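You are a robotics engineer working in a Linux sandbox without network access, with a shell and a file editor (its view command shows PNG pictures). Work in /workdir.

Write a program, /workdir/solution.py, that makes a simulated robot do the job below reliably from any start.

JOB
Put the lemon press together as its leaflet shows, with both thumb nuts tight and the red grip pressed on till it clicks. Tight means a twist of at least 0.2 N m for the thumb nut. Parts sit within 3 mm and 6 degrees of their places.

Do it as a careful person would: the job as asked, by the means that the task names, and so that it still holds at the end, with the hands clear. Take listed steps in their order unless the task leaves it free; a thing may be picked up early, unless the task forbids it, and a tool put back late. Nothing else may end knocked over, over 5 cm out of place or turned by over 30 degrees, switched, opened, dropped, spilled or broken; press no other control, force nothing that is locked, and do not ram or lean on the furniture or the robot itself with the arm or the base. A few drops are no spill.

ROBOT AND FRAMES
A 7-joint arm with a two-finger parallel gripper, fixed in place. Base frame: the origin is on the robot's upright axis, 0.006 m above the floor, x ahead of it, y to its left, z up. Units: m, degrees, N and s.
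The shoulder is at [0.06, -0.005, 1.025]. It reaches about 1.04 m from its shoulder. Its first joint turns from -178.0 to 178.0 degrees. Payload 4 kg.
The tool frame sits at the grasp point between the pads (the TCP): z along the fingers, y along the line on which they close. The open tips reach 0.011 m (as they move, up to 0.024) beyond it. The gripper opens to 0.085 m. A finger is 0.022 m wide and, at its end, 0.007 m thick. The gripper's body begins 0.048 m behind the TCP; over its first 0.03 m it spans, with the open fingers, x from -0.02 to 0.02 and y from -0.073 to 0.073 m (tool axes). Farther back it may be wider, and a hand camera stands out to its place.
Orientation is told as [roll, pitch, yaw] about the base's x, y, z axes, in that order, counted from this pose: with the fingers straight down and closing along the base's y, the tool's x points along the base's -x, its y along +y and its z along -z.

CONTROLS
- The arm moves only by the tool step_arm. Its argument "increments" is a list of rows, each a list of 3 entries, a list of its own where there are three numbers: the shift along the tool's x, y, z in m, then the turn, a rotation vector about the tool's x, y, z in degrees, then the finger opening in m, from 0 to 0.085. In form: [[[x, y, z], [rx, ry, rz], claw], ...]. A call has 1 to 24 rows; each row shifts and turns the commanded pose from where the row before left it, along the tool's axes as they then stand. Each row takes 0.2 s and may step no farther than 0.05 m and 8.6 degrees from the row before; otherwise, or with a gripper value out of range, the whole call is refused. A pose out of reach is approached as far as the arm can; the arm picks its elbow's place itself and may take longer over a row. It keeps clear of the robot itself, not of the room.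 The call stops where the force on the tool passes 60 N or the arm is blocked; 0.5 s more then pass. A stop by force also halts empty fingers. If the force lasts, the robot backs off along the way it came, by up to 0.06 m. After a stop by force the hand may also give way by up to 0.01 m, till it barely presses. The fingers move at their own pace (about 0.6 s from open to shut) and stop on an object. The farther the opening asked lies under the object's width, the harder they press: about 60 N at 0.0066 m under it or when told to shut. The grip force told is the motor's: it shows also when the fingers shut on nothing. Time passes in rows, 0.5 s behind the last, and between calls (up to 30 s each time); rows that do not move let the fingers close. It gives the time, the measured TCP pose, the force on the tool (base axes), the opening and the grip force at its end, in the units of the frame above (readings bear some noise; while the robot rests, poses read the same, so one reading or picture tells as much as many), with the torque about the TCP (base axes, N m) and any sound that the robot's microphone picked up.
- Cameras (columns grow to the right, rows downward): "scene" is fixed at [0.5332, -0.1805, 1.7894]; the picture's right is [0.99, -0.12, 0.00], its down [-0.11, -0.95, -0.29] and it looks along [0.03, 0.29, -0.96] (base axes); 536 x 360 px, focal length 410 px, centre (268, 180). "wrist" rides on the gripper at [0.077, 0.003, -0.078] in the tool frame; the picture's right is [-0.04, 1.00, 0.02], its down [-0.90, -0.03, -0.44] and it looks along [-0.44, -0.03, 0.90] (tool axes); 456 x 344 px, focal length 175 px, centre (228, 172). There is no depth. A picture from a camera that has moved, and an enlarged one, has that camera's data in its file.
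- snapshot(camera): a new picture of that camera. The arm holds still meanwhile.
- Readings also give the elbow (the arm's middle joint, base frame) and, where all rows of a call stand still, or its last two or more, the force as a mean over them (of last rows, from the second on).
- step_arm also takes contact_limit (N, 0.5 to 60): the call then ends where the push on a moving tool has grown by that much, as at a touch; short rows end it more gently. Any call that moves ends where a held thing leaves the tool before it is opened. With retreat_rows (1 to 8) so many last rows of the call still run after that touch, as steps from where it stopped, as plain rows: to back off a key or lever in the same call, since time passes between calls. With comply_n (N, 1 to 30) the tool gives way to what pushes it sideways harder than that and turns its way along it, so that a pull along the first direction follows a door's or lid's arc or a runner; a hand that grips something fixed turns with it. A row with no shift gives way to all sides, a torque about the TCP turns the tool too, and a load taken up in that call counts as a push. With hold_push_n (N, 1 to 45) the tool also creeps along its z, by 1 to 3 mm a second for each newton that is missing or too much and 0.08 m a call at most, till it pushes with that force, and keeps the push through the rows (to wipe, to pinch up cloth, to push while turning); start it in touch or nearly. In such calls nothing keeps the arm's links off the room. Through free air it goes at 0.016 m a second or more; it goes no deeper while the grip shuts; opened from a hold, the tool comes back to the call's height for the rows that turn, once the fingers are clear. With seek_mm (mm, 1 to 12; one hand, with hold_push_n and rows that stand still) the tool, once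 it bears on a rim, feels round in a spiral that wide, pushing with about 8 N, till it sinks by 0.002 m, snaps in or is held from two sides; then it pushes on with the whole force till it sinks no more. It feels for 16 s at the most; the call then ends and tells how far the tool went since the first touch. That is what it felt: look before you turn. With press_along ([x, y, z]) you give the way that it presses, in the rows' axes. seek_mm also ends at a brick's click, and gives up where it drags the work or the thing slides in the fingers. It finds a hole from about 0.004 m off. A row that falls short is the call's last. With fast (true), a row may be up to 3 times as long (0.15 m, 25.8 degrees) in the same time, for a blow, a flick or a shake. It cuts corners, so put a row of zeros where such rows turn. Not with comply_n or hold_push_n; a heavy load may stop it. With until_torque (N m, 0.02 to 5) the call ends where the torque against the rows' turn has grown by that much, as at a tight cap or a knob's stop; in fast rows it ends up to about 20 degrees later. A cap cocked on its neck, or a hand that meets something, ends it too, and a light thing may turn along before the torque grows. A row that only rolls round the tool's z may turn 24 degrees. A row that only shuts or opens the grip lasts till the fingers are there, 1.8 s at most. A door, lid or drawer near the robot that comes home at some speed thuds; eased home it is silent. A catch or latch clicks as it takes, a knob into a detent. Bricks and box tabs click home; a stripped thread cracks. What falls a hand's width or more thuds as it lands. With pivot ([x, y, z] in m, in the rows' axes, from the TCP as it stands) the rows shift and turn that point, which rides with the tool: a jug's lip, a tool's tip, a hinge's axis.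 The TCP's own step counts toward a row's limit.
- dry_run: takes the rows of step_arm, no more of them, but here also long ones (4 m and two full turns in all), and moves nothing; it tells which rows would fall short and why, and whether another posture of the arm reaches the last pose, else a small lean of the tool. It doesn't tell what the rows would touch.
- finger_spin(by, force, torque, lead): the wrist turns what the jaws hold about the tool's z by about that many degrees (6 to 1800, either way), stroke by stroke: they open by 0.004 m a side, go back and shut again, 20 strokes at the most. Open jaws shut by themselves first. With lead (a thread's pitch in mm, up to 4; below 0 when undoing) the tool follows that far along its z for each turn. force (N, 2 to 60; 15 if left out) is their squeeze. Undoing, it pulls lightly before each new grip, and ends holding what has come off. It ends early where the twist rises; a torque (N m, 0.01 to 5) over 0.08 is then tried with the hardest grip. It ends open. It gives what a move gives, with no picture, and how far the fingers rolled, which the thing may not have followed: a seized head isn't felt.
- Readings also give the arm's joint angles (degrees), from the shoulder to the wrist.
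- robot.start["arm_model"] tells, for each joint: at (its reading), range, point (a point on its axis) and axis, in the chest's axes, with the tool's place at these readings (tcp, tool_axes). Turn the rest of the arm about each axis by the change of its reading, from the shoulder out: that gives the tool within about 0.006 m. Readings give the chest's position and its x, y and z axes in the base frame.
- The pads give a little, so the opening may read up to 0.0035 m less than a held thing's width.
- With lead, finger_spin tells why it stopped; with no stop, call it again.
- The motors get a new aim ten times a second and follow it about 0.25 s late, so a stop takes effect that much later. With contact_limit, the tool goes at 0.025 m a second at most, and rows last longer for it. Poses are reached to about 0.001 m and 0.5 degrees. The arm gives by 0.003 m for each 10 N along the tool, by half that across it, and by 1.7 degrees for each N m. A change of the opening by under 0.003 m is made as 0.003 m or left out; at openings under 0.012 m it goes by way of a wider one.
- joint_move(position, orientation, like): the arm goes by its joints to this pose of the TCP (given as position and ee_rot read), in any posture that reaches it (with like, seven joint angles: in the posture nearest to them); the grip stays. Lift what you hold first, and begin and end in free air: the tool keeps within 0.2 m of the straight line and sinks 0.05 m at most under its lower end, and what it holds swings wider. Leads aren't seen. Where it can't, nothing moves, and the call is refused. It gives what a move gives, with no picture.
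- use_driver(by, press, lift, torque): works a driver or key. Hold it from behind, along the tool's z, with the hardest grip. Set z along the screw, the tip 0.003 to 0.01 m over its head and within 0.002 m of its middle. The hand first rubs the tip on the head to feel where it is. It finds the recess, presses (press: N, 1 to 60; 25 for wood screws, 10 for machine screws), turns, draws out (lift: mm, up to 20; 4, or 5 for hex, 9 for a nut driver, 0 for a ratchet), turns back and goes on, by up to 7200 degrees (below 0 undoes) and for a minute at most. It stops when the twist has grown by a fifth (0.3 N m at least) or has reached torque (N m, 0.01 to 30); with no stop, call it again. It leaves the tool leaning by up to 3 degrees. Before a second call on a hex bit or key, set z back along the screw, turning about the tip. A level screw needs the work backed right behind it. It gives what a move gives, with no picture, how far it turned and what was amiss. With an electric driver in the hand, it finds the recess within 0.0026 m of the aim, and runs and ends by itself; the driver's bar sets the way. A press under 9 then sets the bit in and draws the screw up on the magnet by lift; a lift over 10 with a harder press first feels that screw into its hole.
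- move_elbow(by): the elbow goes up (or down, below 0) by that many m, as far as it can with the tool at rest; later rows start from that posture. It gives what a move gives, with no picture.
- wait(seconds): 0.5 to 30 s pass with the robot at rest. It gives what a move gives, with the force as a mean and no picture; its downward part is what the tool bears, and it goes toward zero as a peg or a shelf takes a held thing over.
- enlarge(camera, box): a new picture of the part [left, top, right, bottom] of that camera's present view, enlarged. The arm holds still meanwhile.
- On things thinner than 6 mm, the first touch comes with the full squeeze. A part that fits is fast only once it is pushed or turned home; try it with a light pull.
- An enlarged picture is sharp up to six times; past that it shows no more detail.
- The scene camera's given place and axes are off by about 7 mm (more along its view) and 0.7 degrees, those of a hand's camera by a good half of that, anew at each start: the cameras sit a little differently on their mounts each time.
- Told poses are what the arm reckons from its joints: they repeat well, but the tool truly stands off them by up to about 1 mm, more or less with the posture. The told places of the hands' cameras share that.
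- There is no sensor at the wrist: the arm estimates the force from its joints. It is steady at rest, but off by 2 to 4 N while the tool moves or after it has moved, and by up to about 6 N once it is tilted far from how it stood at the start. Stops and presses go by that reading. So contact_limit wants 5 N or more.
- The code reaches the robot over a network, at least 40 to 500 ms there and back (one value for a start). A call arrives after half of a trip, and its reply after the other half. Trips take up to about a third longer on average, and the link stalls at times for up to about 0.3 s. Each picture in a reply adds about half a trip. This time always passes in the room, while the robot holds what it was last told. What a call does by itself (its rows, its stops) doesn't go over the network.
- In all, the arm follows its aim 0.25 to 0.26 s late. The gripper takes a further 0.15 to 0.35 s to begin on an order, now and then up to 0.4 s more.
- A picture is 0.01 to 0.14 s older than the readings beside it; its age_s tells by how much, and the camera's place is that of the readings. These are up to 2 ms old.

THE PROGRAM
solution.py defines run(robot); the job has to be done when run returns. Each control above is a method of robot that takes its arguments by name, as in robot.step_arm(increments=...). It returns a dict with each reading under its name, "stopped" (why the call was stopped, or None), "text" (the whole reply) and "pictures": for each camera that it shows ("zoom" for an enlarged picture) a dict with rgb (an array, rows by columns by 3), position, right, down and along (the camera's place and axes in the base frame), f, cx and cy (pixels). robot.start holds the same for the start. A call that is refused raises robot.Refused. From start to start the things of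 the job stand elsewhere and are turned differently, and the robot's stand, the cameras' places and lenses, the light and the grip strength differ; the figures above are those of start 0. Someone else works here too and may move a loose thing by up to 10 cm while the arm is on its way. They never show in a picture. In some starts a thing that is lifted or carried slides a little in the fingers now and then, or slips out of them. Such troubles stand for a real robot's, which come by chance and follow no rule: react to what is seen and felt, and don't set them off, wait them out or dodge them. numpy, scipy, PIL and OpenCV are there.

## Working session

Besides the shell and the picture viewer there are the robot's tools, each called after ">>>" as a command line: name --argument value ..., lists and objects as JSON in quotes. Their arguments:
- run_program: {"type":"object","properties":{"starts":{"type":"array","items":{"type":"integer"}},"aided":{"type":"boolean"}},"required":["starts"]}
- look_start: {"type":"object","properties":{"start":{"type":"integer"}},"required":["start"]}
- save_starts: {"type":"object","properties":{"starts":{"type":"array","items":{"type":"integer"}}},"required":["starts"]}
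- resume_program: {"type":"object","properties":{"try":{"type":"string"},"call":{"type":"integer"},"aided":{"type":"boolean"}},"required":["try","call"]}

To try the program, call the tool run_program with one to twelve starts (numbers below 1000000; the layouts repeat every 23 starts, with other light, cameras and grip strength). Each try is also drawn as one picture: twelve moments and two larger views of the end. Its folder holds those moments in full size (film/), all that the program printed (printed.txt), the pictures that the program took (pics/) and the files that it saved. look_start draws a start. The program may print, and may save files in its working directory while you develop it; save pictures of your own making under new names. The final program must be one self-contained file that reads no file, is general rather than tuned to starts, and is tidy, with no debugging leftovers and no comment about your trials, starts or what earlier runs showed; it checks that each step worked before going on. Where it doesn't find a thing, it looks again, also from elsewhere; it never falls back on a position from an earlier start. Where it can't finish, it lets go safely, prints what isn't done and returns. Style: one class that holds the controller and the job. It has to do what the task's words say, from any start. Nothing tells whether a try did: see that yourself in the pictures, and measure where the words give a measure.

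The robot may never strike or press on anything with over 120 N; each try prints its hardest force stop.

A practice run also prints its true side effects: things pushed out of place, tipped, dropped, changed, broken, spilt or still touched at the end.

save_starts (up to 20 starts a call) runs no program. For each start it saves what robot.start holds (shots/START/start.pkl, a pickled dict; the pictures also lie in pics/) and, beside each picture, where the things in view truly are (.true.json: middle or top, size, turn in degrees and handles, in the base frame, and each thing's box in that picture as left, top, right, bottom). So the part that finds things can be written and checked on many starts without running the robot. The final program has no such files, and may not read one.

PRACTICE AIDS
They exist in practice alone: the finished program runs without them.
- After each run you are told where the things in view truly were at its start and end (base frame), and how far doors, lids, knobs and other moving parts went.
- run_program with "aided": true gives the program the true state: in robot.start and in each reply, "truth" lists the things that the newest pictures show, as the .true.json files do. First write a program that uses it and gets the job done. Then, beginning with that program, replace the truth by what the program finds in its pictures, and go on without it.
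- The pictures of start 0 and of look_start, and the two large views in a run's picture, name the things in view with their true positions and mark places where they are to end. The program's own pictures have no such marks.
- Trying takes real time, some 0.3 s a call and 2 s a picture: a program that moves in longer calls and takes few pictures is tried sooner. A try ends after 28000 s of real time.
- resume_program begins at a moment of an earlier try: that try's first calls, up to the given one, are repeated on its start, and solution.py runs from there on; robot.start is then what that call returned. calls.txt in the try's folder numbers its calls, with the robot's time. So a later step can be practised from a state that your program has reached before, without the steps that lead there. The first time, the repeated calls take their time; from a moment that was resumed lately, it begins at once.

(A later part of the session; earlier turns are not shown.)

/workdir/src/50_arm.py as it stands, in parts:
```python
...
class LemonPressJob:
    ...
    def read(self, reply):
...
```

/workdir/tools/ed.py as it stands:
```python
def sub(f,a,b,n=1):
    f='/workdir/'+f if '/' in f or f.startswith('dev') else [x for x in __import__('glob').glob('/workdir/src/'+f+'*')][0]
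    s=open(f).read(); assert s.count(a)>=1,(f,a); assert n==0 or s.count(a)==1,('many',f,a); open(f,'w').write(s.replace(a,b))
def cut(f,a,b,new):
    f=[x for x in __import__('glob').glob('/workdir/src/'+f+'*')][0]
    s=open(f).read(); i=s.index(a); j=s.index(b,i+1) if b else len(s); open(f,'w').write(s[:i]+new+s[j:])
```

```bash
cd /workdir; cat dev_log.py
```

```text
import pickle, time, sys, traceback
np.set_printoptions(suppress=True,linewidth=200,precision=2)
LOG=[]; TRUTH={}; LF=open('log.txt','w'); T0=time.time(); CUR=[None]
def log(*a):
    print(*[round(float(x),3) if isinstance(x,(float,np.floating)) else x for x in a],file=LF,flush=True)
def vs_truth(b):
    ts=TRUTH.get(b.name.replace('base','lemon press base'))
    if not (ts and b.solid is KINDS[b.name].solid): return ''
    c=middle_of(b); t=min(ts,key=lambda t:np.linalg.norm(c-t['centre'])); return f"vs truth {((c-t['centre'])/MM).round(1)} tilt {t['tilt']}"
def spy_fit(name):
    inner=globals()[name]
    def outer(a,*args,**k):
        f=sys._getframe(1); top='self' in f.f_locals; f=f.f_back if f.f_code.co_name[0]=='<' else f
        if top and name=='best_fit': a=list(a)
        b=inner(a,*args,**k)
        if top:
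            if name=='best_fit': a=a[len(a)>3]
            R=CUR[0].tool[:3,:3] if f.f_code.co_name=='sight_held' else np.eye(3)
            log(f"  {f.f_code.co_name}.{name} {a.name if a.solid is KINDS[a.name].solid else 'rod'} p{len(LOG)-1} d={((b.pose-a.pose)[:3,3]@R/MM).round(1)} r={np.degrees(rotvec(b.pose[:3,:3]@a.pose[:3,:3].T)@R).round(1)} lean {lean(b.pose):.0f} sup {b.support:.2f} weak {b.weakest:.2f} ev {b.evidence:.0f}",vs_truth(b))
        return b
    globals()[name]=outer
for _n in ('fit','best_fit','measure'): spy_fit(_n)
_mbp=mount_by_pads
def mount_by_pads(p,m):
    n=_mbp(p,m); log('  mount',(m/MM).round(1),'pads add',((n-m)/MM).round(1)); return n
class Spy:
    def __init__(s,robot):
        s.robot=robot; s.start=robot.start; s.Refused=robot.Refused; s.n=0; s.note(robot.start)
    def note(s,r):
        if r.get('truth'):
            d={}
            for t in r['truth']: d.setdefault(t['name'],[]).append(t)
            for n,ts in d.items():
                old=TRUTH.get(n,[])
                if len(ts)==1 and len(old)==2:
                    ts=ts+[max(old,key=lambda o:np.linalg.norm(np.subtract(o['centre'],ts[0]['centre'])))]
                TRUTH[n]=ts
    def __getattr__(s,name):
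        def call(**k):
            s.n+=1; r=getattr(s.robot,name)(**k); s.note(r)
            if 'position' in r:
                f=sys._getframe(1); st=[]; j=CUR[0]; aim=j.aim
                while f and f.f_code.co_name!='run': st.append(f.f_code.co_name); f=f.f_back
                ex={a:b for a,b in r.items() if (a in ('stopped','heard') or 'reach' in a) and b}
                e=inv(aim)@frame(r['position'],Rotation.from_euler('xyz',r['ee_rot'],degrees=True).as_matrix()@DOWN)
                log(f"#{s.n} t{r['time']:.0f} {'<'.join([x for x in st if x not in ('follow','move','outer')][:2])} n{len(k.get('increments',[]))} {(np.array(r['position'])/MM).round(1)} e{(aim[:3,:3]@e[:3,3]/MM).round(1)} {np.degrees(np.linalg.norm(rotvec(e[:3,:3]))):.1f} F{np.round(r['contact_force']).astype(int)} o{r['opening']/MM:.1f} g{r['grasp_force']:.0f}",*(['T',r['torque'][2],'w',r['joint angles'][6]] if 'roll' in st else [np.round(r['joint angles']).astype(int)] if st[1] in ('travel','unwind','raise_elbow') or name=='joint_move' else []),ex or '')
            return r
        return call
def wrap_method(name,before=None,after=None):
    inner=getattr(LemonPressJob,name)
    def outer(self,*a,**k):
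        if before: before(self,*a)
        try: r=inner(self,*a,**k)
        except Exception as e:
            if name=='advance': log('!!!!!',a[0].name,repr(e))
            raise
        if after: after(self,r,*a)
        return r
    setattr(LemonPressJob,name,outer)
S_=lambda ts:[(t.name,t.pose.copy(),t.scale) for t in ts if t]
def _after_picture(self,p,*a):
    f=sys._getframe(2)
    while f.f_code.co_name in ('view','<listcomp>','outer'): f=f.f_back
    q=dict(p,rgb=cv2.imencode('.png',np.ascontiguousarray(p['rgb'],np.uint8))[1],tag=f'{getattr(self,"tag","")} {f.f_code.co_name}'.strip(),n=self.robot.n,mount=self.mount.copy(),truth=dict(TRUTH),held=S_(self.in_hand()),press=S_(self.press()),loose=S_(self.loose)); del q['load']; LOG.append(q)
STATES={}
def _before_advance(self,st):
    if getattr(self,'st',None) is not st: self.st=st; self.tag=st.name.split()[-1]; log('=====',st.name,'cpu',int(time.process_time()))
    STATES[self.robot.n]=dict(aim=self.aim,claw=self.claw,mount=self.mount,table=self.table,spots=self.spots.copy(),lens=dict(self.lens,rgb=None),press=S_(self.press()),loose=S_(self.loose),held=S_([self.held]),aside=self.held and self.held.aside,strayed=S_([self.strayed]),leaflet=self.leaflet and (self.leaflet.pose,self.leaflet.solid.skin),step=STEPS.index(st))
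wrap_method('picture',after=_after_picture)
wrap_method('advance',before=_before_advance)
wrap_method('choose',after=lambda s,w,*a: log('  plan',w.part.name,'cost',w.cost,'pitch',w.pitch,'open',w.opening,'aside',w.aside,f'HOLD{w.part.hold}'*bool(w.part.hold),'lean',lean(w.pose),'r',apart(w.pose,frame(SHOULDER))))
wrap_method('take_stock',after=lambda s,r,*a: [log('  stock',t.name,(middle_of(t)/MM).round(),'lean %.0f merit %.2f'%(lean(t.pose),getattr(t,'merit',-1)),vs_truth(t)) for t in s.loose]+[log('  MISSING',n) for n in KINDS if s.missing(n)])
wrap_method('finds',after=lambda s,r,sp,name,tilts,least,*a: least!=.2 and log('  finds',name,'p%d'%(len(LOG)-1),'least',least,'cpu',int(time.process_time()),*[f'lean {lean(t.pose):.0f} merit {t.merit:.2f} '+vs_truth(t) for t in r]))
wrap_method('insert',before=lambda s,st,seat,drop: log('  insert drop',drop),after=lambda s,r,st,*a: log('  foot',(s.foot()-s.base.pose[2,3])/s.base.scale/MM,'of',st.foot/MM))
wrap_method('sight_nut',after=lambda s,r,nut: log('  nutz %.1f'%((nut.pose[2,3]-s.base.pose[2,3]-.178*s.base.scale)/MM)))
def main(j): j.work()
def resume(j):
    ss=[(pickle.load(open(f'/workdir/runs/{r}/states.pkl','rb'))[n],n) for r,n in RESUME]
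    s,j.robot.n=min(ss,key=lambda s:np.abs(s[0]['aim']-j.tool).sum()); T=lambda k:[make_thing(*t) for t in s[k]]
    j.robot.n+=2
    j.aim,j.claw,j.table,j.spots=s['aim'],s['claw'],s['table'],s['spots']; j.lens=dict(s['lens'],rgb=j.lens['rgb']); j.set_mount(s['mount'])
    if np.abs(j.aim-j.tool).max()>.005: j.aim=j.tool
    j.base,*j.seated=T('press'); j.loose=T('loose'); j.strayed=(T('strayed') or [None])[0]
    if s['held']: j.held=altered(T('held')[0],aside=s['aside'],tilts=(0,))
    if s['leaflet']: j.leaflet=SimpleNamespace(pose=s['leaflet'][0],solid=SimpleNamespace(skin=s['leaflet'][1]),scale=3)
    j.survey=lambda:None; inner=j.carry_out
    j.carry_out=lambda st: inner(st) if STEPS.index(st)>=s['step'] else None
    j.work()
def run(robot):
    spy=Spy(robot)
    resumed=robot.start.get('time',1)>0
    if resumed: spy.start=dict(robot.wait(seconds=.5),pictures=robot.snapshot(camera='wrist')['pictures'])
    j=CUR[0]=LemonPressJob(spy)
    try: resume(j) if resumed and RESUME else main(j)
    except Exception: log(traceback.format_exc()); print(traceback.format_exc()[-500:])
    log('real',time.time()-T0,'cpu',time.process_time())
    pickle.dump(LOG,open('log.pkl','wb')); pickle.dump(STATES,open('states.pkl','wb'))
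RESUME=None
```

>>> run_program --starts '[138,139,140,141,142,143,144,145,146,147,148,149]' --aided true

```text
start 138: the program ran to its end; ended at 195 s after 147 calls; force stops 0; side effects: none; picture: runs/035_start138/film.png
truly, at the start (base frame, m): lemon press base middle [0.612, 0.175, 0.827], turned 93.0 degrees; steel beaker middle [0.684, -0.071, 0.77], turned -67.0 degrees; short sleeve middle [0.206, 0.314, 0.763], turned 92.0 degrees; short sleeve middle [0.499, 0.335, 0.763], turned 41.0 degrees; ring bridge middle [0.277, 0.37, 0.757], turned 26.0 degrees; pip strainer middle [0.764, -0.189, 0.757], turned 22.0 degrees; reamer cone middle [0.764, -0.03, 0.763], turned 10.0 degrees; domed plunger middle [0.857, 0.009, 0.803], turned -60.0 degrees; long sleeve middle [0.397, 0.311, 0.785], turned 164.0 degrees; long sleeve middle [0.466, 0.361, 0.785], turned -30.0 degrees; crossbar middle [0.253, 0.448, 0.758], turned -145.0 degrees; guide bush middle [0.909, 0.091, 0.743], turned 138.0 degrees; thumb nut middle [0.486, 0.555, 0.742], turned -22.0 degrees; thumb nut middle [0.489, 0.426, 0.753], turned 97.0 degrees; palm grip middle [0.842, -0.163, 0.759], turned -77.0 degrees; peg board middle [0.354, 0.405, 0.747], turned -55.0 degrees
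truly, at the end (base frame, m): lemon press base middle [0.612, 0.175, 0.827], turned 93.0 degrees; steel beaker middle [0.684, -0.071, 0.77], turned -67.0 degrees; short sleeve middle [0.615, 0.108, 0.781], turned -130.0 degrees; ring bridge middle [0.277, 0.37, 0.757], turned 26.0 degrees; pip strainer middle [0.764, -0.189, 0.757], turned 22.0 degrees; reamer cone middle [0.764, -0.03, 0.763], turned 10.0 degrees; domed plunger middle [0.857, 0.009, 0.803], turned -60.0 degrees; long sleeve middle [0.466, 0.361, 0.785], turned -30.0 degrees; crossbar middle [0.253, 0.448, 0.758], turned -145.0 degrees; guide bush middle [0.909, 0.091, 0.743], turned 138.0 degrees; thumb nut middle [0.486, 0.555, 0.742], turned -22.0 degrees; thumb nut middle [0.489, 0.426, 0.753], turned 97.0 degrees; palm grip middle [0.842, -0.163, 0.759], turned -77.0 degrees; draining board middle [0.781, -0.068, 0.739], turned -58.0 degrees; napkin middle [1.129, 0.033, 0.752], its own corners [[1.09, -0.062, 0.734], [1.039, 0.045, 0.734], [1.086, 0.03, 0.752], [1.274, 0.032, 0.734]], 26% lying open
^^^^^^^^^^^^^^^^^^^^^^^^^^^^^^^^^^^
  File "solution.py", line 1033, in attitude_of
    fits = [best] + [measure(guess, views, others) for guess in overturned(best)]
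                                                                ~~~~~~~~~~^^^^^^
  File "solution.py", line 1011, in overturned
    for height in (KINDS[thing.name].height / 2, HOLDS[thing.name].height)]
                                                 ^^^^^^^^^^^^^^^^^^^^^^^^
AttributeError: 'list' object has no attribute 'height'

start 139: the program ran to its end; ended at 347 s after 263 calls; force stops 0; side effects: none; picture: runs/035_start139/film.png
truly, at the start (base frame, m): lemon press base middle [0.556, 0.307, 0.828], turned -63.0 degrees; steel beaker middle [0.52, 0.018, 0.774], turned 114.0 degrees; short sleeve middle [0.282, 0.342, 0.778], turned -89.0 degrees; short sleeve middle [0.214, 0.633, 0.766], turned 145.0 degrees; ring bridge middle [0.201, 0.391, 0.761], turned -121.0 degrees; pip strainer middle [0.761, 0.013, 0.761], turned 116.0 degrees; reamer cone middle [0.613, 0.068, 0.767], turned 148.0 degrees; domed plunger middle [0.785, 0.169, 0.795], turned 124.0 degrees; long sleeve middle [0.316, 0.355, 0.788], turned 94.0 degrees; long sleeve middle [0.321, 0.406, 0.788], turned -95.0 degrees; crossbar middle [0.112, 0.449, 0.759], turned -120.0 degrees; guide bush middle [0.631, 0.2, 0.759], turned 23.0 degrees; thumb nut middle [0.281, 0.564, 0.757], turned -21.0 degrees; thumb nut middle [0.415, 0.5, 0.748], turned 71.0 degrees; palm grip middle [0.723, -0.12, 0.752], turned -68.0 degrees; peg board middle [0.237, 0.434, 0.751], turned -41.0 degrees
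truly, at the end (base frame, m): lemon press base middle [0.556, 0.307, 0.828], turned -63.0 degrees; steel beaker middle [0.52, 0.018, 0.774], turned 114.0 degrees; short sleeve middle [0.527, 0.365, 0.783], turned -168.0 degrees; short sleeve middle [0.584, 0.25, 0.783], turned 111.0 degrees; ring bridge middle [0.201, 0.391, 0.761], turned -121.0 degrees; pip strainer middle [0.761, 0.013, 0.761], turned 116.0 degrees; reamer cone middle [0.613, 0.068, 0.767], turned 148.0 degrees; domed plunger middle [0.785, 0.169, 0.795], turned 124.0 degrees; long sleeve middle [0.316, 0.355, 0.788], turned 94.0 degrees; long sleeve middle [0.321, 0.406, 0.788], turned -95.0 degrees; crossbar middle [0.112, 0.449, 0.759], turned -120.0 degrees; guide bush middle [0.631, 0.2, 0.759], turned 23.0 degrees; thumb nut middle [0.281, 0.564, 0.757], turned -21.0 degrees; thumb nut middle [0.415, 0.5, 0.748], turned 71.0 degrees; palm grip middle [0.723, -0.12, 0.752], turned -68.0 degrees; draining board middle [0.639, 0.02, 0.744], turned -38.0 degrees
short sleeve: it does not go into its seat
short sleeve: the hand is held back
^^^^^^^^^^^^^^^^^^^^^^^^^^^^^^^^^^^
  File "solution.py", line 1033, in attitude_of
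    fits = [best] + [measure(guess, views, others) for guess in overturned(best)]
                                                                ~~~~~~~~~~^^^^^^
  File "solution.py", line 1011, in overturned
    for height in (KINDS[thing.name].height / 2, HOLDS[thing.name].height)]
                                                 ^^^^^^^^^^^^^^^^^^^^^^^^
AttributeError: 'list' object has no attribute 'height'

start 140: the program ran to its end; ended at 277 s after 165 calls; force stops 0; side effects: none; picture: runs/035_start140/film.png
truly, at the start (base frame, m): lemon press base middle [0.586, 0.112, 0.829], turned -106.0 degrees; steel beaker middle [0.651, -0.085, 0.774], turned 61.0 degrees; short sleeve middle [0.282, 0.279, 0.777], turned -57.0 degrees; short sleeve middle [0.487, 0.31, 0.766], turned -131.0 degrees; ring bridge middle [0.292, 0.377, 0.76], turned -162.0 degrees; pip strainer middle [0.694, -0.174, 0.761], turned 131.0 degrees; reamer cone middle [0.781, -0.085, 0.767], turned 139.0 degrees; domed plunger middle [0.837, 0.011, 0.807], turned -163.0 degrees; long sleeve middle [0.387, 0.321, 0.788], turned -33.0 degrees; long sleeve middle [0.438, 0.374, 0.788], turned -136.0 degrees; crossbar middle [0.26, 0.436, 0.761], turned 23.0 degrees; guide bush middle [0.417, 0.537, 0.758], turned -127.0 degrees; thumb nut middle [0.722, 0.065, 0.757], turned -147.0 degrees; thumb nut middle [0.554, 0.442, 0.744], turned 112.0 degrees; palm grip middle [0.935, -0.16, 0.754], turned 52.0 degrees; peg board middle [0.357, 0.387, 0.75], turned -52.0 degrees
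truly, at the end (base frame, m): lemon press base middle [0.585, 0.113, 0.829], turned -105.0 degrees; steel beaker middle [0.651, -0.085, 0.774], turned 61.0 degrees; short sleeve middle [0.568, 0.05, 0.783], turned -71.0 degrees; short sleeve middle [0.603, 0.176, 0.783], turned 93.0 degrees; ring bridge middle [0.292, 0.377, 0.76], turned -162.0 degrees; pip strainer middle [0.694, -0.174, 0.761], turned 131.0 degrees; reamer cone middle [0.781, -0.085, 0.767], turned 139.0 degrees; domed plunger middle [0.837, 0.011, 0.807], turned -163.0 degrees; long sleeve middle [0.387, 0.321, 0.788], turned -33.0 degrees; long sleeve middle [0.438, 0.374, 0.788], turned -136.0 degrees; crossbar middle [0.26, 0.436, 0.761], turned 23.0 degrees; guide bush middle [0.417, 0.537, 0.758], turned -127.0 degrees; thumb nut middle [0.722, 0.065, 0.757], turned -147.0 degrees; thumb nut middle [0.554, 0.442, 0.744], turned 112.0 degrees; palm grip middle [0.935, -0.16, 0.754], turned 52.0 degrees; draining board middle [0.736, -0.093, 0.743], turned -45.0 degrees
^^^^^^^^^^^^^^^^^^^^^^^^^^^^^^^^^^^
  File "solution.py", line 1033, in attitude_of
    fits = [best] + [measure(guess, views, others) for guess in overturned(best)]
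                                                                ~~~~~~~~~~^^^^^^
  File "solution.py", line 1011, in overturned
    for height in (KINDS[thing.name].height / 2, HOLDS[thing.name].height)]
                                                 ^^^^^^^^^^^^^^^^^^^^^^^^
AttributeError: 'list' object has no attribute 'height'

start 141: the program ran to its end; ended at 205 s after 145 calls; force stops 0; side effects: none; picture: runs/035_start141/film.png
truly, at the start (base frame, m): lemon press base middle [0.484, 0.202, 0.824], turned -112.0 degrees; steel beaker middle [0.637, -0.098, 0.769], turned -170.0 degrees; short sleeve middle [0.526, 0.398, 0.762], turned 60.0 degrees; short sleeve middle [0.432, 0.314, 0.762], turned -139.0 degrees; ring bridge middle [0.251, 0.362, 0.756], turned -151.0 degrees; pip strainer middle [0.699, -0.155, 0.756], turned 67.0 degrees; reamer cone middle [0.752, -0.022, 0.762], turned -49.0 degrees; domed plunger middle [0.829, 0.022, 0.801], turned 159.0 degrees; long sleeve middle [0.338, 0.287, 0.783], turned -68.0 degrees; long sleeve middle [0.36, 0.332, 0.783], turned -66.0 degrees; crossbar middle [0.192, 0.435, 0.757], turned -176.0 degrees; guide bush middle [0.816, 0.082, 0.754], turned 154.0 degrees; thumb nut middle [0.393, 0.399, 0.752], turned -168.0 degrees; thumb nut middle [0.36, 0.46, 0.752], turned 127.0 degrees; palm grip middle [0.654, 0.005, 0.758], turned -44.0 degrees; draining board middle [0.72, -0.031, 0.739], turned -37.0 degrees
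truly, at the end (base frame, m): lemon press base middle [0.484, 0.202, 0.824], turned -112.0 degrees; steel beaker middle [0.637, -0.098, 0.769], turned -170.0 degrees; short sleeve middle [0.46, 0.142, 0.779], turned 174.0 degrees; short sleeve middle [0.507, 0.262, 0.779], turned 95.0 degrees; ring bridge middle [0.251, 0.362, 0.756], turned -151.0 degrees; pip strainer middle [0.699, -0.155, 0.756], turned 67.0 degrees; reamer cone middle [0.752, -0.022, 0.762], turned -49.0 degrees; domed plunger middle [0.829, 0.022, 0.801], turned 159.0 degrees; long sleeve middle [0.338, 0.287, 0.783], turned -68.0 degrees; long sleeve middle [0.36, 0.332, 0.783], turned -66.0 degrees; crossbar middle [0.192, 0.435, 0.757], turned -176.0 degrees; guide bush middle [0.816, 0.082, 0.754], turned 154.0 degrees; thumb nut middle [0.393, 0.399, 0.752], turned -168.0 degrees; thumb nut middle [0.36, 0.46, 0.752], turned 127.0 degrees; palm grip middle [0.654, 0.005, 0.758], turned -44.0 degrees; draining board middle [0.72, -0.031, 0.739], turned -37.0 degrees
^^^^^^^^^^^^^^^^^^^^^^^^^^^^^^^^^^^
  File "solution.py", line 1033, in attitude_of
    fits = [best] + [measure(guess, views, others) for guess in overturned(best)]
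                                                                ~~~~~~~~~~^^^^^^
  File "solution.py", line 1011, in overturned
    for height in (KINDS[thing.name].height / 2, HOLDS[thing.name].height)]
                                                 ^^^^^^^^^^^^^^^^^^^^^^^^
AttributeError: 'list' object has no attribute 'height'

start 142: the program ran to its end; ended at 209 s after 146 calls; force stops 0; side effects: none; picture: runs/035_start142/film.png
truly, at the start (base frame, m): lemon press base middle [0.5, 0.227, 0.828], turned 50.0 degrees; steel beaker middle [0.58, -0.007, 0.773], turned -72.0 degrees; short sleeve middle [0.356, 0.387, 0.764], turned 80.0 degrees; short sleeve middle [0.382, 0.448, 0.776], turned -22.0 degrees; ring bridge middle [0.19, 0.48, 0.758], turned -136.0 degrees; pip strainer middle [0.676, -0.108, 0.759], turned 30.0 degrees; reamer cone middle [0.778, -0.055, 0.761], turned -47.0 degrees; domed plunger middle [0.799, 0.133, 0.805], turned -117.0 degrees; long sleeve middle [0.321, 0.403, 0.787], turned 178.0 degrees; long sleeve middle [0.288, 0.388, 0.787], turned 83.0 degrees; crossbar middle [0.165, 0.546, 0.759], turned 42.0 degrees; guide bush middle [0.373, 0.502, 0.757], turned 90.0 degrees; thumb nut middle [0.326, 0.626, 0.755], turned -121.0 degrees; thumb nut middle [0.759, 0.179, 0.755], turned 135.0 degrees; palm grip middle [0.708, 0.058, 0.762], turned 18.0 degrees; peg board middle [0.26, 0.496, 0.749], turned -56.0 degrees
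truly, at the end (base frame, m): lemon press base middle [0.5, 0.227, 0.828], turned 50.0 degrees; steel beaker middle [0.58, -0.007, 0.773], turned -72.0 degrees; short sleeve middle [0.543, 0.278, 0.782], turned 10.0 degrees; short sleeve middle [0.458, 0.177, 0.782], turned 103.0 degrees; ring bridge middle [0.19, 0.48, 0.758], turned -136.0 degrees; pip strainer middle [0.676, -0.108, 0.759], turned 30.0 degrees; reamer cone middle [0.778, -0.055, 0.761], turned -47.0 degrees; domed plunger middle [0.799, 0.133, 0.805], turned -117.0 degrees; long sleeve middle [0.321, 0.403, 0.787], turned 178.0 degrees; long sleeve middle [0.288, 0.388, 0.787], turned 83.0 degrees; crossbar middle [0.165, 0.546, 0.759], turned 42.0 degrees; guide bush middle [0.373, 0.502, 0.757], turned 90.0 degrees; thumb nut middle [0.326, 0.626, 0.755], turned -121.0 degrees; thumb nut middle [0.759, 0.179, 0.755], turned 135.0 degrees; palm grip middle [0.708, 0.058, 0.762], turned 18.0 degrees; draining board middle [0.681, 0.045, 0.741], turned -47.0 degrees
^^^^^^^^^^^^^^^^^^^^^^^^^^^^^^^^^^^
  File "solution.py", line 1033, in attitude_of
    fits = [best] + [measure(guess, views, others) for guess in overturned(best)]
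                                                                ~~~~~~~~~~^^^^^^
  File "solution.py", line 1011, in overturned
    for height in (KINDS[thing.name].height / 2, HOLDS[thing.name].height)]
                                                 ^^^^^^^^^^^^^^^^^^^^^^^^
AttributeError: 'list' object has no attribute 'height'

start 143: the program ran to its end; ended at 284 s after 218 calls; force stops 0; side effects: none; picture: runs/035_start143/film.png
truly, at the start (base frame, m): lemon press base middle [0.46, -0.157, 0.821], turned -18.0 degrees; steel beaker middle [0.343, -0.348, 0.767], turned 45.0 degrees; short sleeve middle [0.317, 0.097, 0.771], turned -41.0 degrees; short sleeve middle [0.385, 0.005, 0.739], turned 3.0 degrees; ring bridge middle [0.404, 0.165, 0.754], turned 168.0 degrees; pip strainer middle [0.344, -0.439, 0.754], turned -132.0 degrees; reamer cone middle [0.455, -0.379, 0.761], turned -163.0 degrees; domed plunger middle [0.578, -0.337, 0.799], turned -136.0 degrees; long sleeve middle [0.435, 0.062, 0.781], turned -90.0 degrees; long sleeve middle [0.504, 0.09, 0.781], turned 95.0 degrees; crossbar middle [0.41, 0.266, 0.754], turned 0.0 degrees; guide bush middle [0.648, -0.46, 0.74], turned -39.0 degrees; thumb nut middle [0.575, 0.069, 0.75], turned 48.0 degrees; thumb nut middle [0.61, 0.157, 0.75], turned 81.0 degrees; palm grip middle [0.465, -0.513, 0.757], turned -50.0 degrees; lemon press leaflet middle [0.775, -0.146, 0.864], turned -104.0 degrees
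truly, at the end (base frame, m): lemon press base middle [0.46, -0.157, 0.821], turned -18.0 degrees; steel beaker middle [0.343, -0.348, 0.767], turned 45.0 degrees; short sleeve middle [0.521, -0.177, 0.776], turned -88.0 degrees; short sleeve middle [0.398, -0.137, 0.776], turned 111.0 degrees; ring bridge middle [0.404, 0.165, 0.754], turned 168.0 degrees; pip strainer middle [0.344, -0.439, 0.754], turned -132.0 degrees; reamer cone middle [0.455, -0.379, 0.761], turned -163.0 degrees; domed plunger middle [0.578, -0.337, 0.799], turned -136.0 degrees; long sleeve middle [0.435, 0.062, 0.781], turned -90.0 degrees; long sleeve middle [0.504, 0.09, 0.781], turned 95.0 degrees; crossbar middle [0.41, 0.266, 0.754], turned 0.0 degrees; thumb nut middle [0.575, 0.069, 0.75], turned 48.0 degrees; thumb nut middle [0.61, 0.157, 0.75], turned 81.0 degrees; palm grip middle [0.465, -0.513, 0.757], turned -50.0 degrees; draining board middle [0.44, -0.416, 0.737], turned -94.0 degrees
short sleeve: it does not show in its seat
^^^^^^^^^^^^^^^^^^^^^^^^^^^^^^^^^^^
  File "solution.py", line 1033, in attitude_of
    fits = [best] + [measure(guess, views, others) for guess in overturned(best)]
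                                                                ~~~~~~~~~~^^^^^^
  File "solution.py", line 1011, in overturned
    for height in (KINDS[thing.name].height / 2, HOLDS[thing.name].height)]
                                                 ^^^^^^^^^^^^^^^^^^^^^^^^
AttributeError: 'list' object has no attribute 'height'

start 144: the program ran to its end; ended at 228 s after 180 calls; force stops 0; side effects: none; picture: runs/035_start144/film.png
truly, at the start (base frame, m): lemon press base middle [0.659, 0.137, 0.833], turned -170.0 degrees; steel beaker middle [0.664, -0.17, 0.776], turned -175.0 degrees; short sleeve middle [0.402, 0.49, 0.769], turned 69.0 degrees; short sleeve middle [0.461, 0.244, 0.781], turned 23.0 degrees; ring bridge middle [0.359, 0.287, 0.763], turned 41.0 degrees; pip strainer middle [0.75, -0.297, 0.763], turned 134.0 degrees; reamer cone middle [0.753, -0.096, 0.769], turned -88.0 degrees; domed plunger middle [0.951, -0.05, 0.799], turned 129.0 degrees; long sleeve middle [0.415, 0.197, 0.792], turned 112.0 degrees; long sleeve middle [0.502, 0.294, 0.792], turned -79.0 degrees; crossbar middle [0.304, 0.367, 0.764], turned -164.0 degrees; guide bush middle [0.889, 0.002, 0.749], turned -5.0 degrees; thumb nut middle [0.47, 0.412, 0.759], turned -81.0 degrees; thumb nut middle [0.558, 0.462, 0.747], turned 42.0 degrees; palm grip middle [0.801, -0.127, 0.766], turned -34.0 degrees; peg board middle [0.399, 0.32, 0.753], turned -57.0 degrees
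truly, at the end (base frame, m): lemon press base middle [0.657, 0.139, 0.833], turned -168.0 degrees; steel beaker middle [0.664, -0.17, 0.776], turned -175.0 degrees; short sleeve middle [0.592, 0.125, 0.787], turned 65.0 degrees; short sleeve middle [0.723, 0.153, 0.787], turned 138.0 degrees; ring bridge middle [0.359, 0.287, 0.763], turned 41.0 degrees; pip strainer middle [0.75, -0.297, 0.763], turned 134.0 degrees; reamer cone middle [0.753, -0.096, 0.769], turned -88.0 degrees; domed plunger middle [0.951, -0.05, 0.799], turned 129.0 degrees; long sleeve middle [0.415, 0.197, 0.792], turned 112.0 degrees; long sleeve middle [0.502, 0.294, 0.792], turned -80.0 degrees; crossbar middle [0.304, 0.367, 0.764], turned -164.0 degrees; guide bush middle [0.889, 0.002, 0.749], turned -5.0 degrees; thumb nut middle [0.47, 0.412, 0.759], turned -81.0 degrees; thumb nut middle [0.558, 0.462, 0.747], turned 42.0 degrees; palm grip middle [0.801, -0.127, 0.766], turned -34.0 degrees; draining board middle [0.784, -0.165, 0.745], turned -49.0 degrees
short sleeve: the fingers did not get round it
^^^^^^^^^^^^^^^^^^^^^^^^^^^^^^^^^^^
  File "solution.py", line 1033, in attitude_of
    fits = [best] + [measure(guess, views, others) for guess in overturned(best)]
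                                                                ~~~~~~~~~~^^^^^^
  File "solution.py", line 1011, in overturned
    for height in (KINDS[thing.name].height / 2, HOLDS[thing.name].height)]
                                                 ^^^^^^^^^^^^^^^^^^^^^^^^
AttributeError: 'list' object has no attribute 'height'

start 145: the program ran to its end; ended at 255 s after 148 calls; force stops 0; side effects: none; picture: runs/035_start145/film.png
truly, at the start (base frame, m): lemon press base middle [0.487, -0.158, 0.833], turned -48.0 degrees; steel beaker middle [0.419, -0.466, 0.781], turned -26.0 degrees; short sleeve middle [0.469, 0.018, 0.784], turned 90.0 degrees; short sleeve middle [0.294, 0.027, 0.773], turned -32.0 degrees; ring bridge middle [0.406, 0.095, 0.767], turned -178.0 degrees; pip strainer middle [0.379, -0.568, 0.768], turned 12.0 degrees; reamer cone middle [0.558, -0.498, 0.775], turned 159.0 degrees; domed plunger middle [0.646, -0.557, 0.813], turned 16.0 degrees; long sleeve middle [0.387, 0.001, 0.794], turned 145.0 degrees; long sleeve middle [0.532, -0.006, 0.794], turned -52.0 degrees; crossbar middle [0.403, 0.164, 0.768], turned -178.0 degrees; guide bush middle [0.649, -0.456, 0.767], turned 146.0 degrees; thumb nut middle [0.598, 0.064, 0.763], turned 131.0 degrees; thumb nut middle [0.595, 0.127, 0.763], turned -177.0 degrees; palm grip middle [0.452, -0.565, 0.771], turned -10.0 degrees; peg board middle [0.462, 0.079, 0.758], turned -88.0 degrees
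truly, at the end (base frame, m): lemon press base middle [0.487, -0.158, 0.833], turned -48.0 degrees; steel beaker middle [0.419, -0.466, 0.781], turned -26.0 degrees; short sleeve middle [0.446, -0.11, 0.789], turned -137.0 degrees; short sleeve middle [0.53, -0.205, 0.789], turned 115.0 degrees; ring bridge middle [0.406, 0.095, 0.767], turned -178.0 degrees; pip strainer middle [0.379, -0.568, 0.768], turned 12.0 degrees; reamer cone middle [0.558, -0.498, 0.775], turned 159.0 degrees; domed plunger middle [0.646, -0.557, 0.813], turned 16.0 degrees; long sleeve middle [0.387, 0.001, 0.794], turned 145.0 degrees; long sleeve middle [0.532, -0.006, 0.794], turned -52.0 degrees; crossbar middle [0.403, 0.164, 0.768], turned -178.0 degrees; guide bush middle [0.649, -0.456, 0.767], turned 146.0 degrees; thumb nut middle [0.598, 0.064, 0.763], turned 131.0 degrees; thumb nut middle [0.595, 0.127, 0.763], turned -177.0 degrees; palm grip middle [0.452, -0.565, 0.771], turned -10.0 degrees; draining board middle [0.487, -0.514, 0.751], turned -88.0 degrees
^^^^^^^^^^^^^^^^^^^^^^^^^^^^^^^^^^^
  File "solution.py", line 1033, in attitude_of
    fits = [best] + [measure(guess, views, others) for guess in overturned(best)]
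                                                                ~~~~~~~~~~^^^^^^
  File "solution.py", line 1011, in overturned
    for height in (KINDS[thing.name].height / 2, HOLDS[thing.name].height)]
                                                 ^^^^^^^^^^^^^^^^^^^^^^^^
AttributeError: 'list' object has no attribute 'height'

start 146: the program ran to its end; ended at 201 s after 142 calls; force stops 0; side effects: none; picture: runs/035_start146/film.png
truly, at the start (base frame, m): lemon press base middle [0.546, 0.296, 0.84], turned 34.0 degrees; steel beaker middle [0.635, 0.004, 0.784], turned -51.0 degrees; short sleeve middle [0.246, 0.256, 0.776], turned -40.0 degrees; short sleeve middle [0.204, 0.303, 0.787], turned 143.0 degrees; ring bridge middle [0.236, 0.435, 0.77], turned -149.0 degrees; pip strainer middle [0.687, -0.168, 0.77], turned 154.0 degrees; reamer cone middle [0.666, 0.064, 0.777], turned -150.0 degrees; domed plunger middle [0.842, 0.035, 0.817], turned -51.0 degrees; long sleeve middle [0.309, 0.362, 0.798], turned 24.0 degrees; long sleeve middle [0.368, 0.369, 0.798], turned 0.0 degrees; crossbar middle [0.168, 0.49, 0.771], turned -159.0 degrees; guide bush middle [0.762, 0.161, 0.756], turned 22.0 degrees; thumb nut middle [0.471, 0.521, 0.754], turned -40.0 degrees; thumb nut middle [0.44, 0.575, 0.754], turned 99.0 degrees; palm grip middle [0.747, -0.099, 0.773], turned 112.0 degrees; draining board middle [0.679, -0.043, 0.752], turned -45.0 degrees
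truly, at the end (base frame, m): lemon press base middle [0.546, 0.296, 0.84], turned 34.0 degrees; steel beaker middle [0.635, 0.004, 0.784], turned -51.0 degrees; short sleeve middle [0.601, 0.334, 0.793], turned -36.0 degrees; short sleeve middle [0.491, 0.259, 0.793], turned 178.0 degrees; ring bridge middle [0.236, 0.435, 0.77], turned -149.0 degrees; pip strainer middle [0.687, -0.168, 0.77], turned 154.0 degrees; reamer cone middle [0.666, 0.064, 0.777], turned -150.0 degrees; domed plunger middle [0.842, 0.035, 0.817], turned -51.0 degrees; long sleeve middle [0.309, 0.362, 0.798], turned 24.0 degrees; long sleeve middle [0.368, 0.369, 0.798], turned 0.0 degrees; crossbar middle [0.168, 0.49, 0.771], turned -159.0 degrees; guide bush middle [0.762, 0.161, 0.756], turned 22.0 degrees; thumb nut middle [0.471, 0.521, 0.754], turned -40.0 degrees; thumb nut middle [0.44, 0.575, 0.754], turned 99.0 degrees; palm grip middle [0.747, -0.099, 0.773], turned 112.0 degrees; draining board middle [0.679, -0.043, 0.752], turned -45.0 degrees
^^^^^^^^^^^^^^^^^^^^^^^^^^^^^^^^^^^
  File "solution.py", line 1033, in attitude_of
    fits = [best] + [measure(guess, views, others) for guess in overturned(best)]
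                                                                ~~~~~~~~~~^^^^^^
  File "solution.py", line 1011, in overturned
    for height in (KINDS[thing.name].height / 2, HOLDS[thing.name].height)]
                                                 ^^^^^^^^^^^^^^^^^^^^^^^^
AttributeError: 'list' object has no attribute 'height'

start 147: the program ran to its end; ended at 236 s after 149 calls; force stops 0; side effects: none; picture: runs/035_start147/film.png
truly, at the start (base frame, m): lemon press base middle [0.588, -0.118, 0.821], turned -87.0 degrees; steel beaker middle [0.385, -0.414, 0.768], turned 54.0 degrees; short sleeve middle [0.498, -0.022, 0.76], turned 39.0 degrees; short sleeve middle [0.536, 0.05, 0.771], turned -70.0 degrees; ring bridge middle [0.412, 0.129, 0.755], turned -1.0 degrees; pip strainer middle [0.6, -0.626, 0.755], turned 0.0 degrees; reamer cone middle [0.513, -0.576, 0.761], turned -162.0 degrees; domed plunger middle [0.661, -0.523, 0.799], turned 86.0 degrees; long sleeve middle [0.353, 0.058, 0.782], turned 30.0 degrees; long sleeve middle [0.471, 0.051, 0.782], turned 144.0 degrees; crossbar middle [0.399, 0.199, 0.756], turned -162.0 degrees; guide bush middle [0.597, -0.383, 0.753], turned 118.0 degrees; thumb nut middle [0.65, 0.144, 0.74], turned 124.0 degrees; thumb nut middle [0.658, 0.074, 0.74], turned -12.0 degrees; palm grip middle [0.38, -0.567, 0.758], turned -25.0 degrees; peg board middle [0.463, 0.117, 0.746], turned -84.0 degrees
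truly, at the end (base frame, m): lemon press base middle [0.588, -0.118, 0.821], turned -87.0 degrees; steel beaker middle [0.385, -0.414, 0.768], turned 54.0 degrees; short sleeve middle [0.585, -0.055, 0.777], turned -108.0 degrees; short sleeve middle [0.592, -0.181, 0.777], turned 172.0 degrees; ring bridge middle [0.412, 0.129, 0.755], turned -1.0 degrees; pip strainer middle [0.6, -0.626, 0.755], turned 0.0 degrees; reamer cone middle [0.513, -0.576, 0.761], turned -162.0 degrees; domed plunger middle [0.661, -0.523, 0.799], turned 86.0 degrees; long sleeve middle [0.471, 0.051, 0.782], turned 144.0 degrees; crossbar middle [0.399, 0.199, 0.756], turned -162.0 degrees; guide bush middle [0.597, -0.383, 0.753], turned 118.0 degrees; thumb nut middle [0.65, 0.144, 0.74], turned 124.0 degrees; thumb nut middle [0.658, 0.074, 0.74], turned -12.0 degrees; palm grip middle [0.38, -0.567, 0.758], turned -25.0 degrees; draining board middle [0.508, -0.504, 0.738], turned -89.0 degrees
^^^^^^^^^^^^^^^^^^^^^^^^^^^^^^^^^^^
  File "solution.py", line 1033, in attitude_of
    fits = [best] + [measure(guess, views, others) for guess in overturned(best)]
                                                                ~~~~~~~~~~^^^^^^
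  File "solution.py", line 1011, in overturned
    for height in (KINDS[thing.name].height / 2, HOLDS[thing.name].height)]
                                                 ^^^^^^^^^^^^^^^^^^^^^^^^
AttributeError: 'list' object has no attribute 'height'

start 148: the program ran to its end; ended at 226 s after 148 calls; force stops 0; side effects: none; picture: runs/035_start148/film.png
truly, at the start (base frame, m): lemon press base middle [0.544, -0.207, 0.839], turned -71.0 degrees; steel beaker middle [0.328, -0.524, 0.785], turned 136.0 degrees; short sleeve middle [0.421, 0.047, 0.787], turned -63.0 degrees; short sleeve middle [0.456, 0.018, 0.787], turned 49.0 degrees; ring bridge middle [0.415, 0.142, 0.77], turned -7.0 degrees; pip strainer middle [0.345, -0.634, 0.771], turned 98.0 degrees; reamer cone middle [0.443, -0.582, 0.778], turned 14.0 degrees; domed plunger middle [0.559, -0.513, 0.817], turned -46.0 degrees; long sleeve middle [0.407, 0.001, 0.798], turned -150.0 degrees; long sleeve middle [0.507, 0.019, 0.798], turned -90.0 degrees; crossbar middle [0.435, 0.218, 0.771], turned -14.0 degrees; guide bush middle [0.594, 0.022, 0.768], turned -65.0 degrees; thumb nut middle [0.61, 0.17, 0.766], turned 29.0 degrees; thumb nut middle [0.581, -0.439, 0.767], turned -176.0 degrees; palm grip middle [0.479, -0.438, 0.774], turned -90.0 degrees; draining board middle [0.431, -0.526, 0.753], turned -82.0 degrees
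truly, at the end (base frame, m): lemon press base middle [0.544, -0.207, 0.839], turned -71.0 degrees; steel beaker middle [0.328, -0.524, 0.785], turned 136.0 degrees; short sleeve middle [0.566, -0.269, 0.793], turned 62.0 degrees; short sleeve middle [0.523, -0.145, 0.793], turned 173.0 degrees; ring bridge middle [0.415, 0.142, 0.77], turned -7.0 degrees; pip strainer middle [0.345, -0.634, 0.771], turned 98.0 degrees; reamer cone middle [0.443, -0.582, 0.778], turned 14.0 degrees; domed plunger middle [0.559, -0.513, 0.817], turned -46.0 degrees; long sleeve middle [0.407, 0.001, 0.798], turned -150.0 degrees; long sleeve middle [0.507, 0.019, 0.798], turned -90.0 degrees; crossbar middle [0.435, 0.218, 0.771], turned -14.0 degrees; guide bush middle [0.594, 0.022, 0.768], turned -65.0 degrees; thumb nut middle [0.61, 0.17, 0.766], turned 29.0 degrees; thumb nut middle [0.581, -0.439, 0.767], turned -176.0 degrees; palm grip middle [0.479, -0.438, 0.774], turned -90.0 degrees; draining board middle [0.431, -0.526, 0.753], turned -82.0 degrees
^^^^^^^^^^^^^^^^^^^^^^^^^^^^^^^^^^^
  File "solution.py", line 1033, in attitude_of
    fits = [best] + [measure(guess, views, others) for guess in overturned(best)]
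                                                                ~~~~~~~~~~^^^^^^
  File "solution.py", line 1011, in overturned
    for height in (KINDS[thing.name].height / 2, HOLDS[thing.name].height)]
                                                 ^^^^^^^^^^^^^^^^^^^^^^^^
AttributeError: 'list' object has no attribute 'height'

start 149: the program ran to its end; ended at 267 s after 182 calls; force stops 0; side effects: none; picture: runs/035_start149/film.png
truly, at the start (base frame, m): lemon press base middle [0.528, -0.118, 0.838], turned -147.0 degrees; steel beaker middle [0.424, -0.433, 0.785], turned -32.0 degrees; short sleeve middle [0.476, 0.05, 0.789], turned -67.0 degrees; short sleeve middle [0.431, 0.018, 0.789], turned -179.0 degrees; ring bridge middle [0.377, 0.139, 0.772], turned -23.0 degrees; pip strainer middle [0.425, -0.547, 0.772], turned 33.0 degrees; reamer cone middle [0.514, -0.606, 0.779], turned -15.0 degrees; domed plunger middle [0.604, -0.411, 0.817], turned -148.0 degrees; long sleeve middle [0.427, 0.046, 0.799], turned -31.0 degrees; long sleeve middle [0.363, 0.016, 0.799], turned 108.0 degrees; crossbar middle [0.378, 0.208, 0.773], turned -1.0 degrees; guide bush middle [0.717, -0.46, 0.759], turned 28.0 degrees; thumb nut middle [0.629, 0.198, 0.757], turned 82.0 degrees; thumb nut middle [0.644, 0.119, 0.757], turned 111.0 degrees; palm grip middle [0.492, -0.433, 0.775], turned 125.0 degrees; lemon press leaflet middle [0.787, -0.13, 0.882], turned -84.0 degrees
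truly, at the end (base frame, m): lemon press base middle [0.528, -0.118, 0.838], turned -147.0 degrees; steel beaker middle [0.424, -0.433, 0.785], turned -32.0 degrees; short sleeve middle [0.474, -0.152, 0.794], turned -10.0 degrees; short sleeve middle [0.581, -0.084, 0.794], turned 22.0 degrees; ring bridge middle [0.377, 0.139, 0.772], turned -23.0 degrees; pip strainer middle [0.425, -0.547, 0.772], turned 33.0 degrees; reamer cone middle [0.514, -0.606, 0.779], turned -15.0 degrees; domed plunger middle [0.604, -0.411, 0.817], turned -148.0 degrees; long sleeve middle [0.427, 0.046, 0.799], turned -31.0 degrees; long sleeve middle [0.363, 0.016, 0.799], turned 108.0 degrees; crossbar middle [0.378, 0.208, 0.773], turned -1.0 degrees; guide bush middle [0.717, -0.46, 0.759], turned 28.0 degrees; thumb nut middle [0.629, 0.198, 0.757], turned 82.0 degrees; thumb nut middle [0.644, 0.119, 0.757], turned 111.0 degrees; palm grip middle [0.492, -0.433, 0.775], turned 125.0 degrees; draining board middle [0.516, -0.476, 0.755], turned -89.0 degrees
^^^^^^^^^^^^^^^^^^^^^^^^^^^^^^^^^^^
  File "solution.py", line 1033, in attitude_of
    fits = [best] + [measure(guess, views, others) for guess in overturned(best)]
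                                                                ~~~~~~~~~~^^^^^^
  File "solution.py", line 1011, in overturned
    for height in (KINDS[thing.name].height / 2, HOLDS[thing.name].height)]
                                                 ^^^^^^^^^^^^^^^^^^^^^^^^
AttributeError: 'list' object has no attribute 'height'
```

```bash
cd /workdir; grep -n 'HOLDS' src/*.py dev_*.py tools/*.py | cut -c1-150; python3 - <<'EOF'
exec(open('/workdir/tools/ed.py').read())
sub('24','HOLDS[thing.name].height','HOLDS[thing.name][0].height')
EOF
sed -n '/^def overturned/,/^def odd_spots/p' src/24_search.py | head -50; python3 -m pyflakes --version; python3 -m pylint --version; python3 -m mypy --version
```

```text
src/15_parts.py:113:HOLDS = {   # the one for fitting a part first, then those for moving a fallen one
src/15_parts.py:190:    return HOLDS[part.name][part.hold]
src/24_search.py:193:            for height in (KINDS[thing.name].height / 2, HOLDS[thing.name].height)]
src/60_work.py:101:        last, part.hold = part.hold, int(fallen) * (part.hold + 1) % len(HOLDS[part.name])
src/60_work.py:118:        for _ in HOLDS[parts[0].name][1:]:
dev_aided.py:18:    j.loose=[fit(t,V,leeway(3,3,0,15*bool(KINDS[n].period))) for n in HOLDS for t in things(n,j.base.scale)]
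dev_aided.py:21:        ps=[(j.plan(p,seat,j.lift_over(seat),HOLDS[st.name].pitches),p) for p in j.loose if p.name==st.name]
tools/t_plan.py:11:    for h in range(len(HOLDS[name])):
def overturned(thing):
    """Guesses that have a thing the other way up, with much the same outline."""
    if 180 not in KINDS[thing.name].fallen:
        return []
    return [swung(thing, spin(np.pi * thing.pose[:3, 0]), to_world(thing, UP * height))
            for height in (KINDS[thing.name].height / 2, HOLDS[thing.name][0].height)]


def measure(thing, views, others=()):
    """A thing fitted to the views: upright, unless it plainly leans."""
    pivot = middle_of(thing) - thing.pose[:3, 3]
    leaning = best_fit(yawed(thing), views, leeway(3, 4, 10, 10, pivot=pivot),
                       5 * MM, others)
    if lean(leaning.pose) > 20:
        return leaning
    upright = fit(swung(leaning, spin(swing(leaning.pose[:3, 2], UP))), views,
                  leeway(3, 3, 0, 5 * bool(KINDS[thing.name].period)),
                  4 * MM, others)
    plain = (lean(leaning.pose) > KINDS[thing.name].least_lean
             and leaning.support > upright.support + 0.04)
    return leaning if plain else upright


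def attitude_of(thing, views, others):
    """A thing measured in that one of its attitudes which the views show."""
    best = max((measure(guess, views, others) for guess in rocked(thing)),
               key=lambda found: found.support)
    fits = [best] + [measure(guess, views, others) for guess in overturned(best)]
    return max(fits, key=lambda found: (found.support > SEEN,
                                        found.odds + 2 * found.pose[2, 2]))


def find_base(space, scale, floors):
    """The base that fits the views best, with its size."""
    guesses = itertools.islice(proposals(space, "base", scale, floors), 5)
    base = best_fit([altered(guess, rough=0.5 * MM) for guess in guesses],
                    space.views, leeway(4, 6, 0, 4, 0.03), 8 * MM)
    return fit(make_thing("base", base.pose, base.scale), space.views,
               leeway(2, 2, 0, 2, 0.02))


def candidates(space, name, scale, floors, tilt, known):
    """Proposals that are not among the known things, each fitted and judged."""
    sectors = ([range(0, 180, 3)] if KINDS[name].period == 180
               else np.arange(0, 360, 10).reshape(4, -1) if tilt % 180 else [[0]])
    guesses, found = [], []
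    for yaws in sectors[:2] if name in REVERSIBLE else sectors:
        fresh = (thing for thing in proposals(space, name, scale, floors, tilt, yaws)
                 if not any(overlap(thing, other) for other in known))
        guesses += itertools.islice(fresh, 4 if len(sectors) > 1 else 6)
python3.13: No module named pyflakes
python3.13: No module named pylint
python3.13: No module named mypy
```

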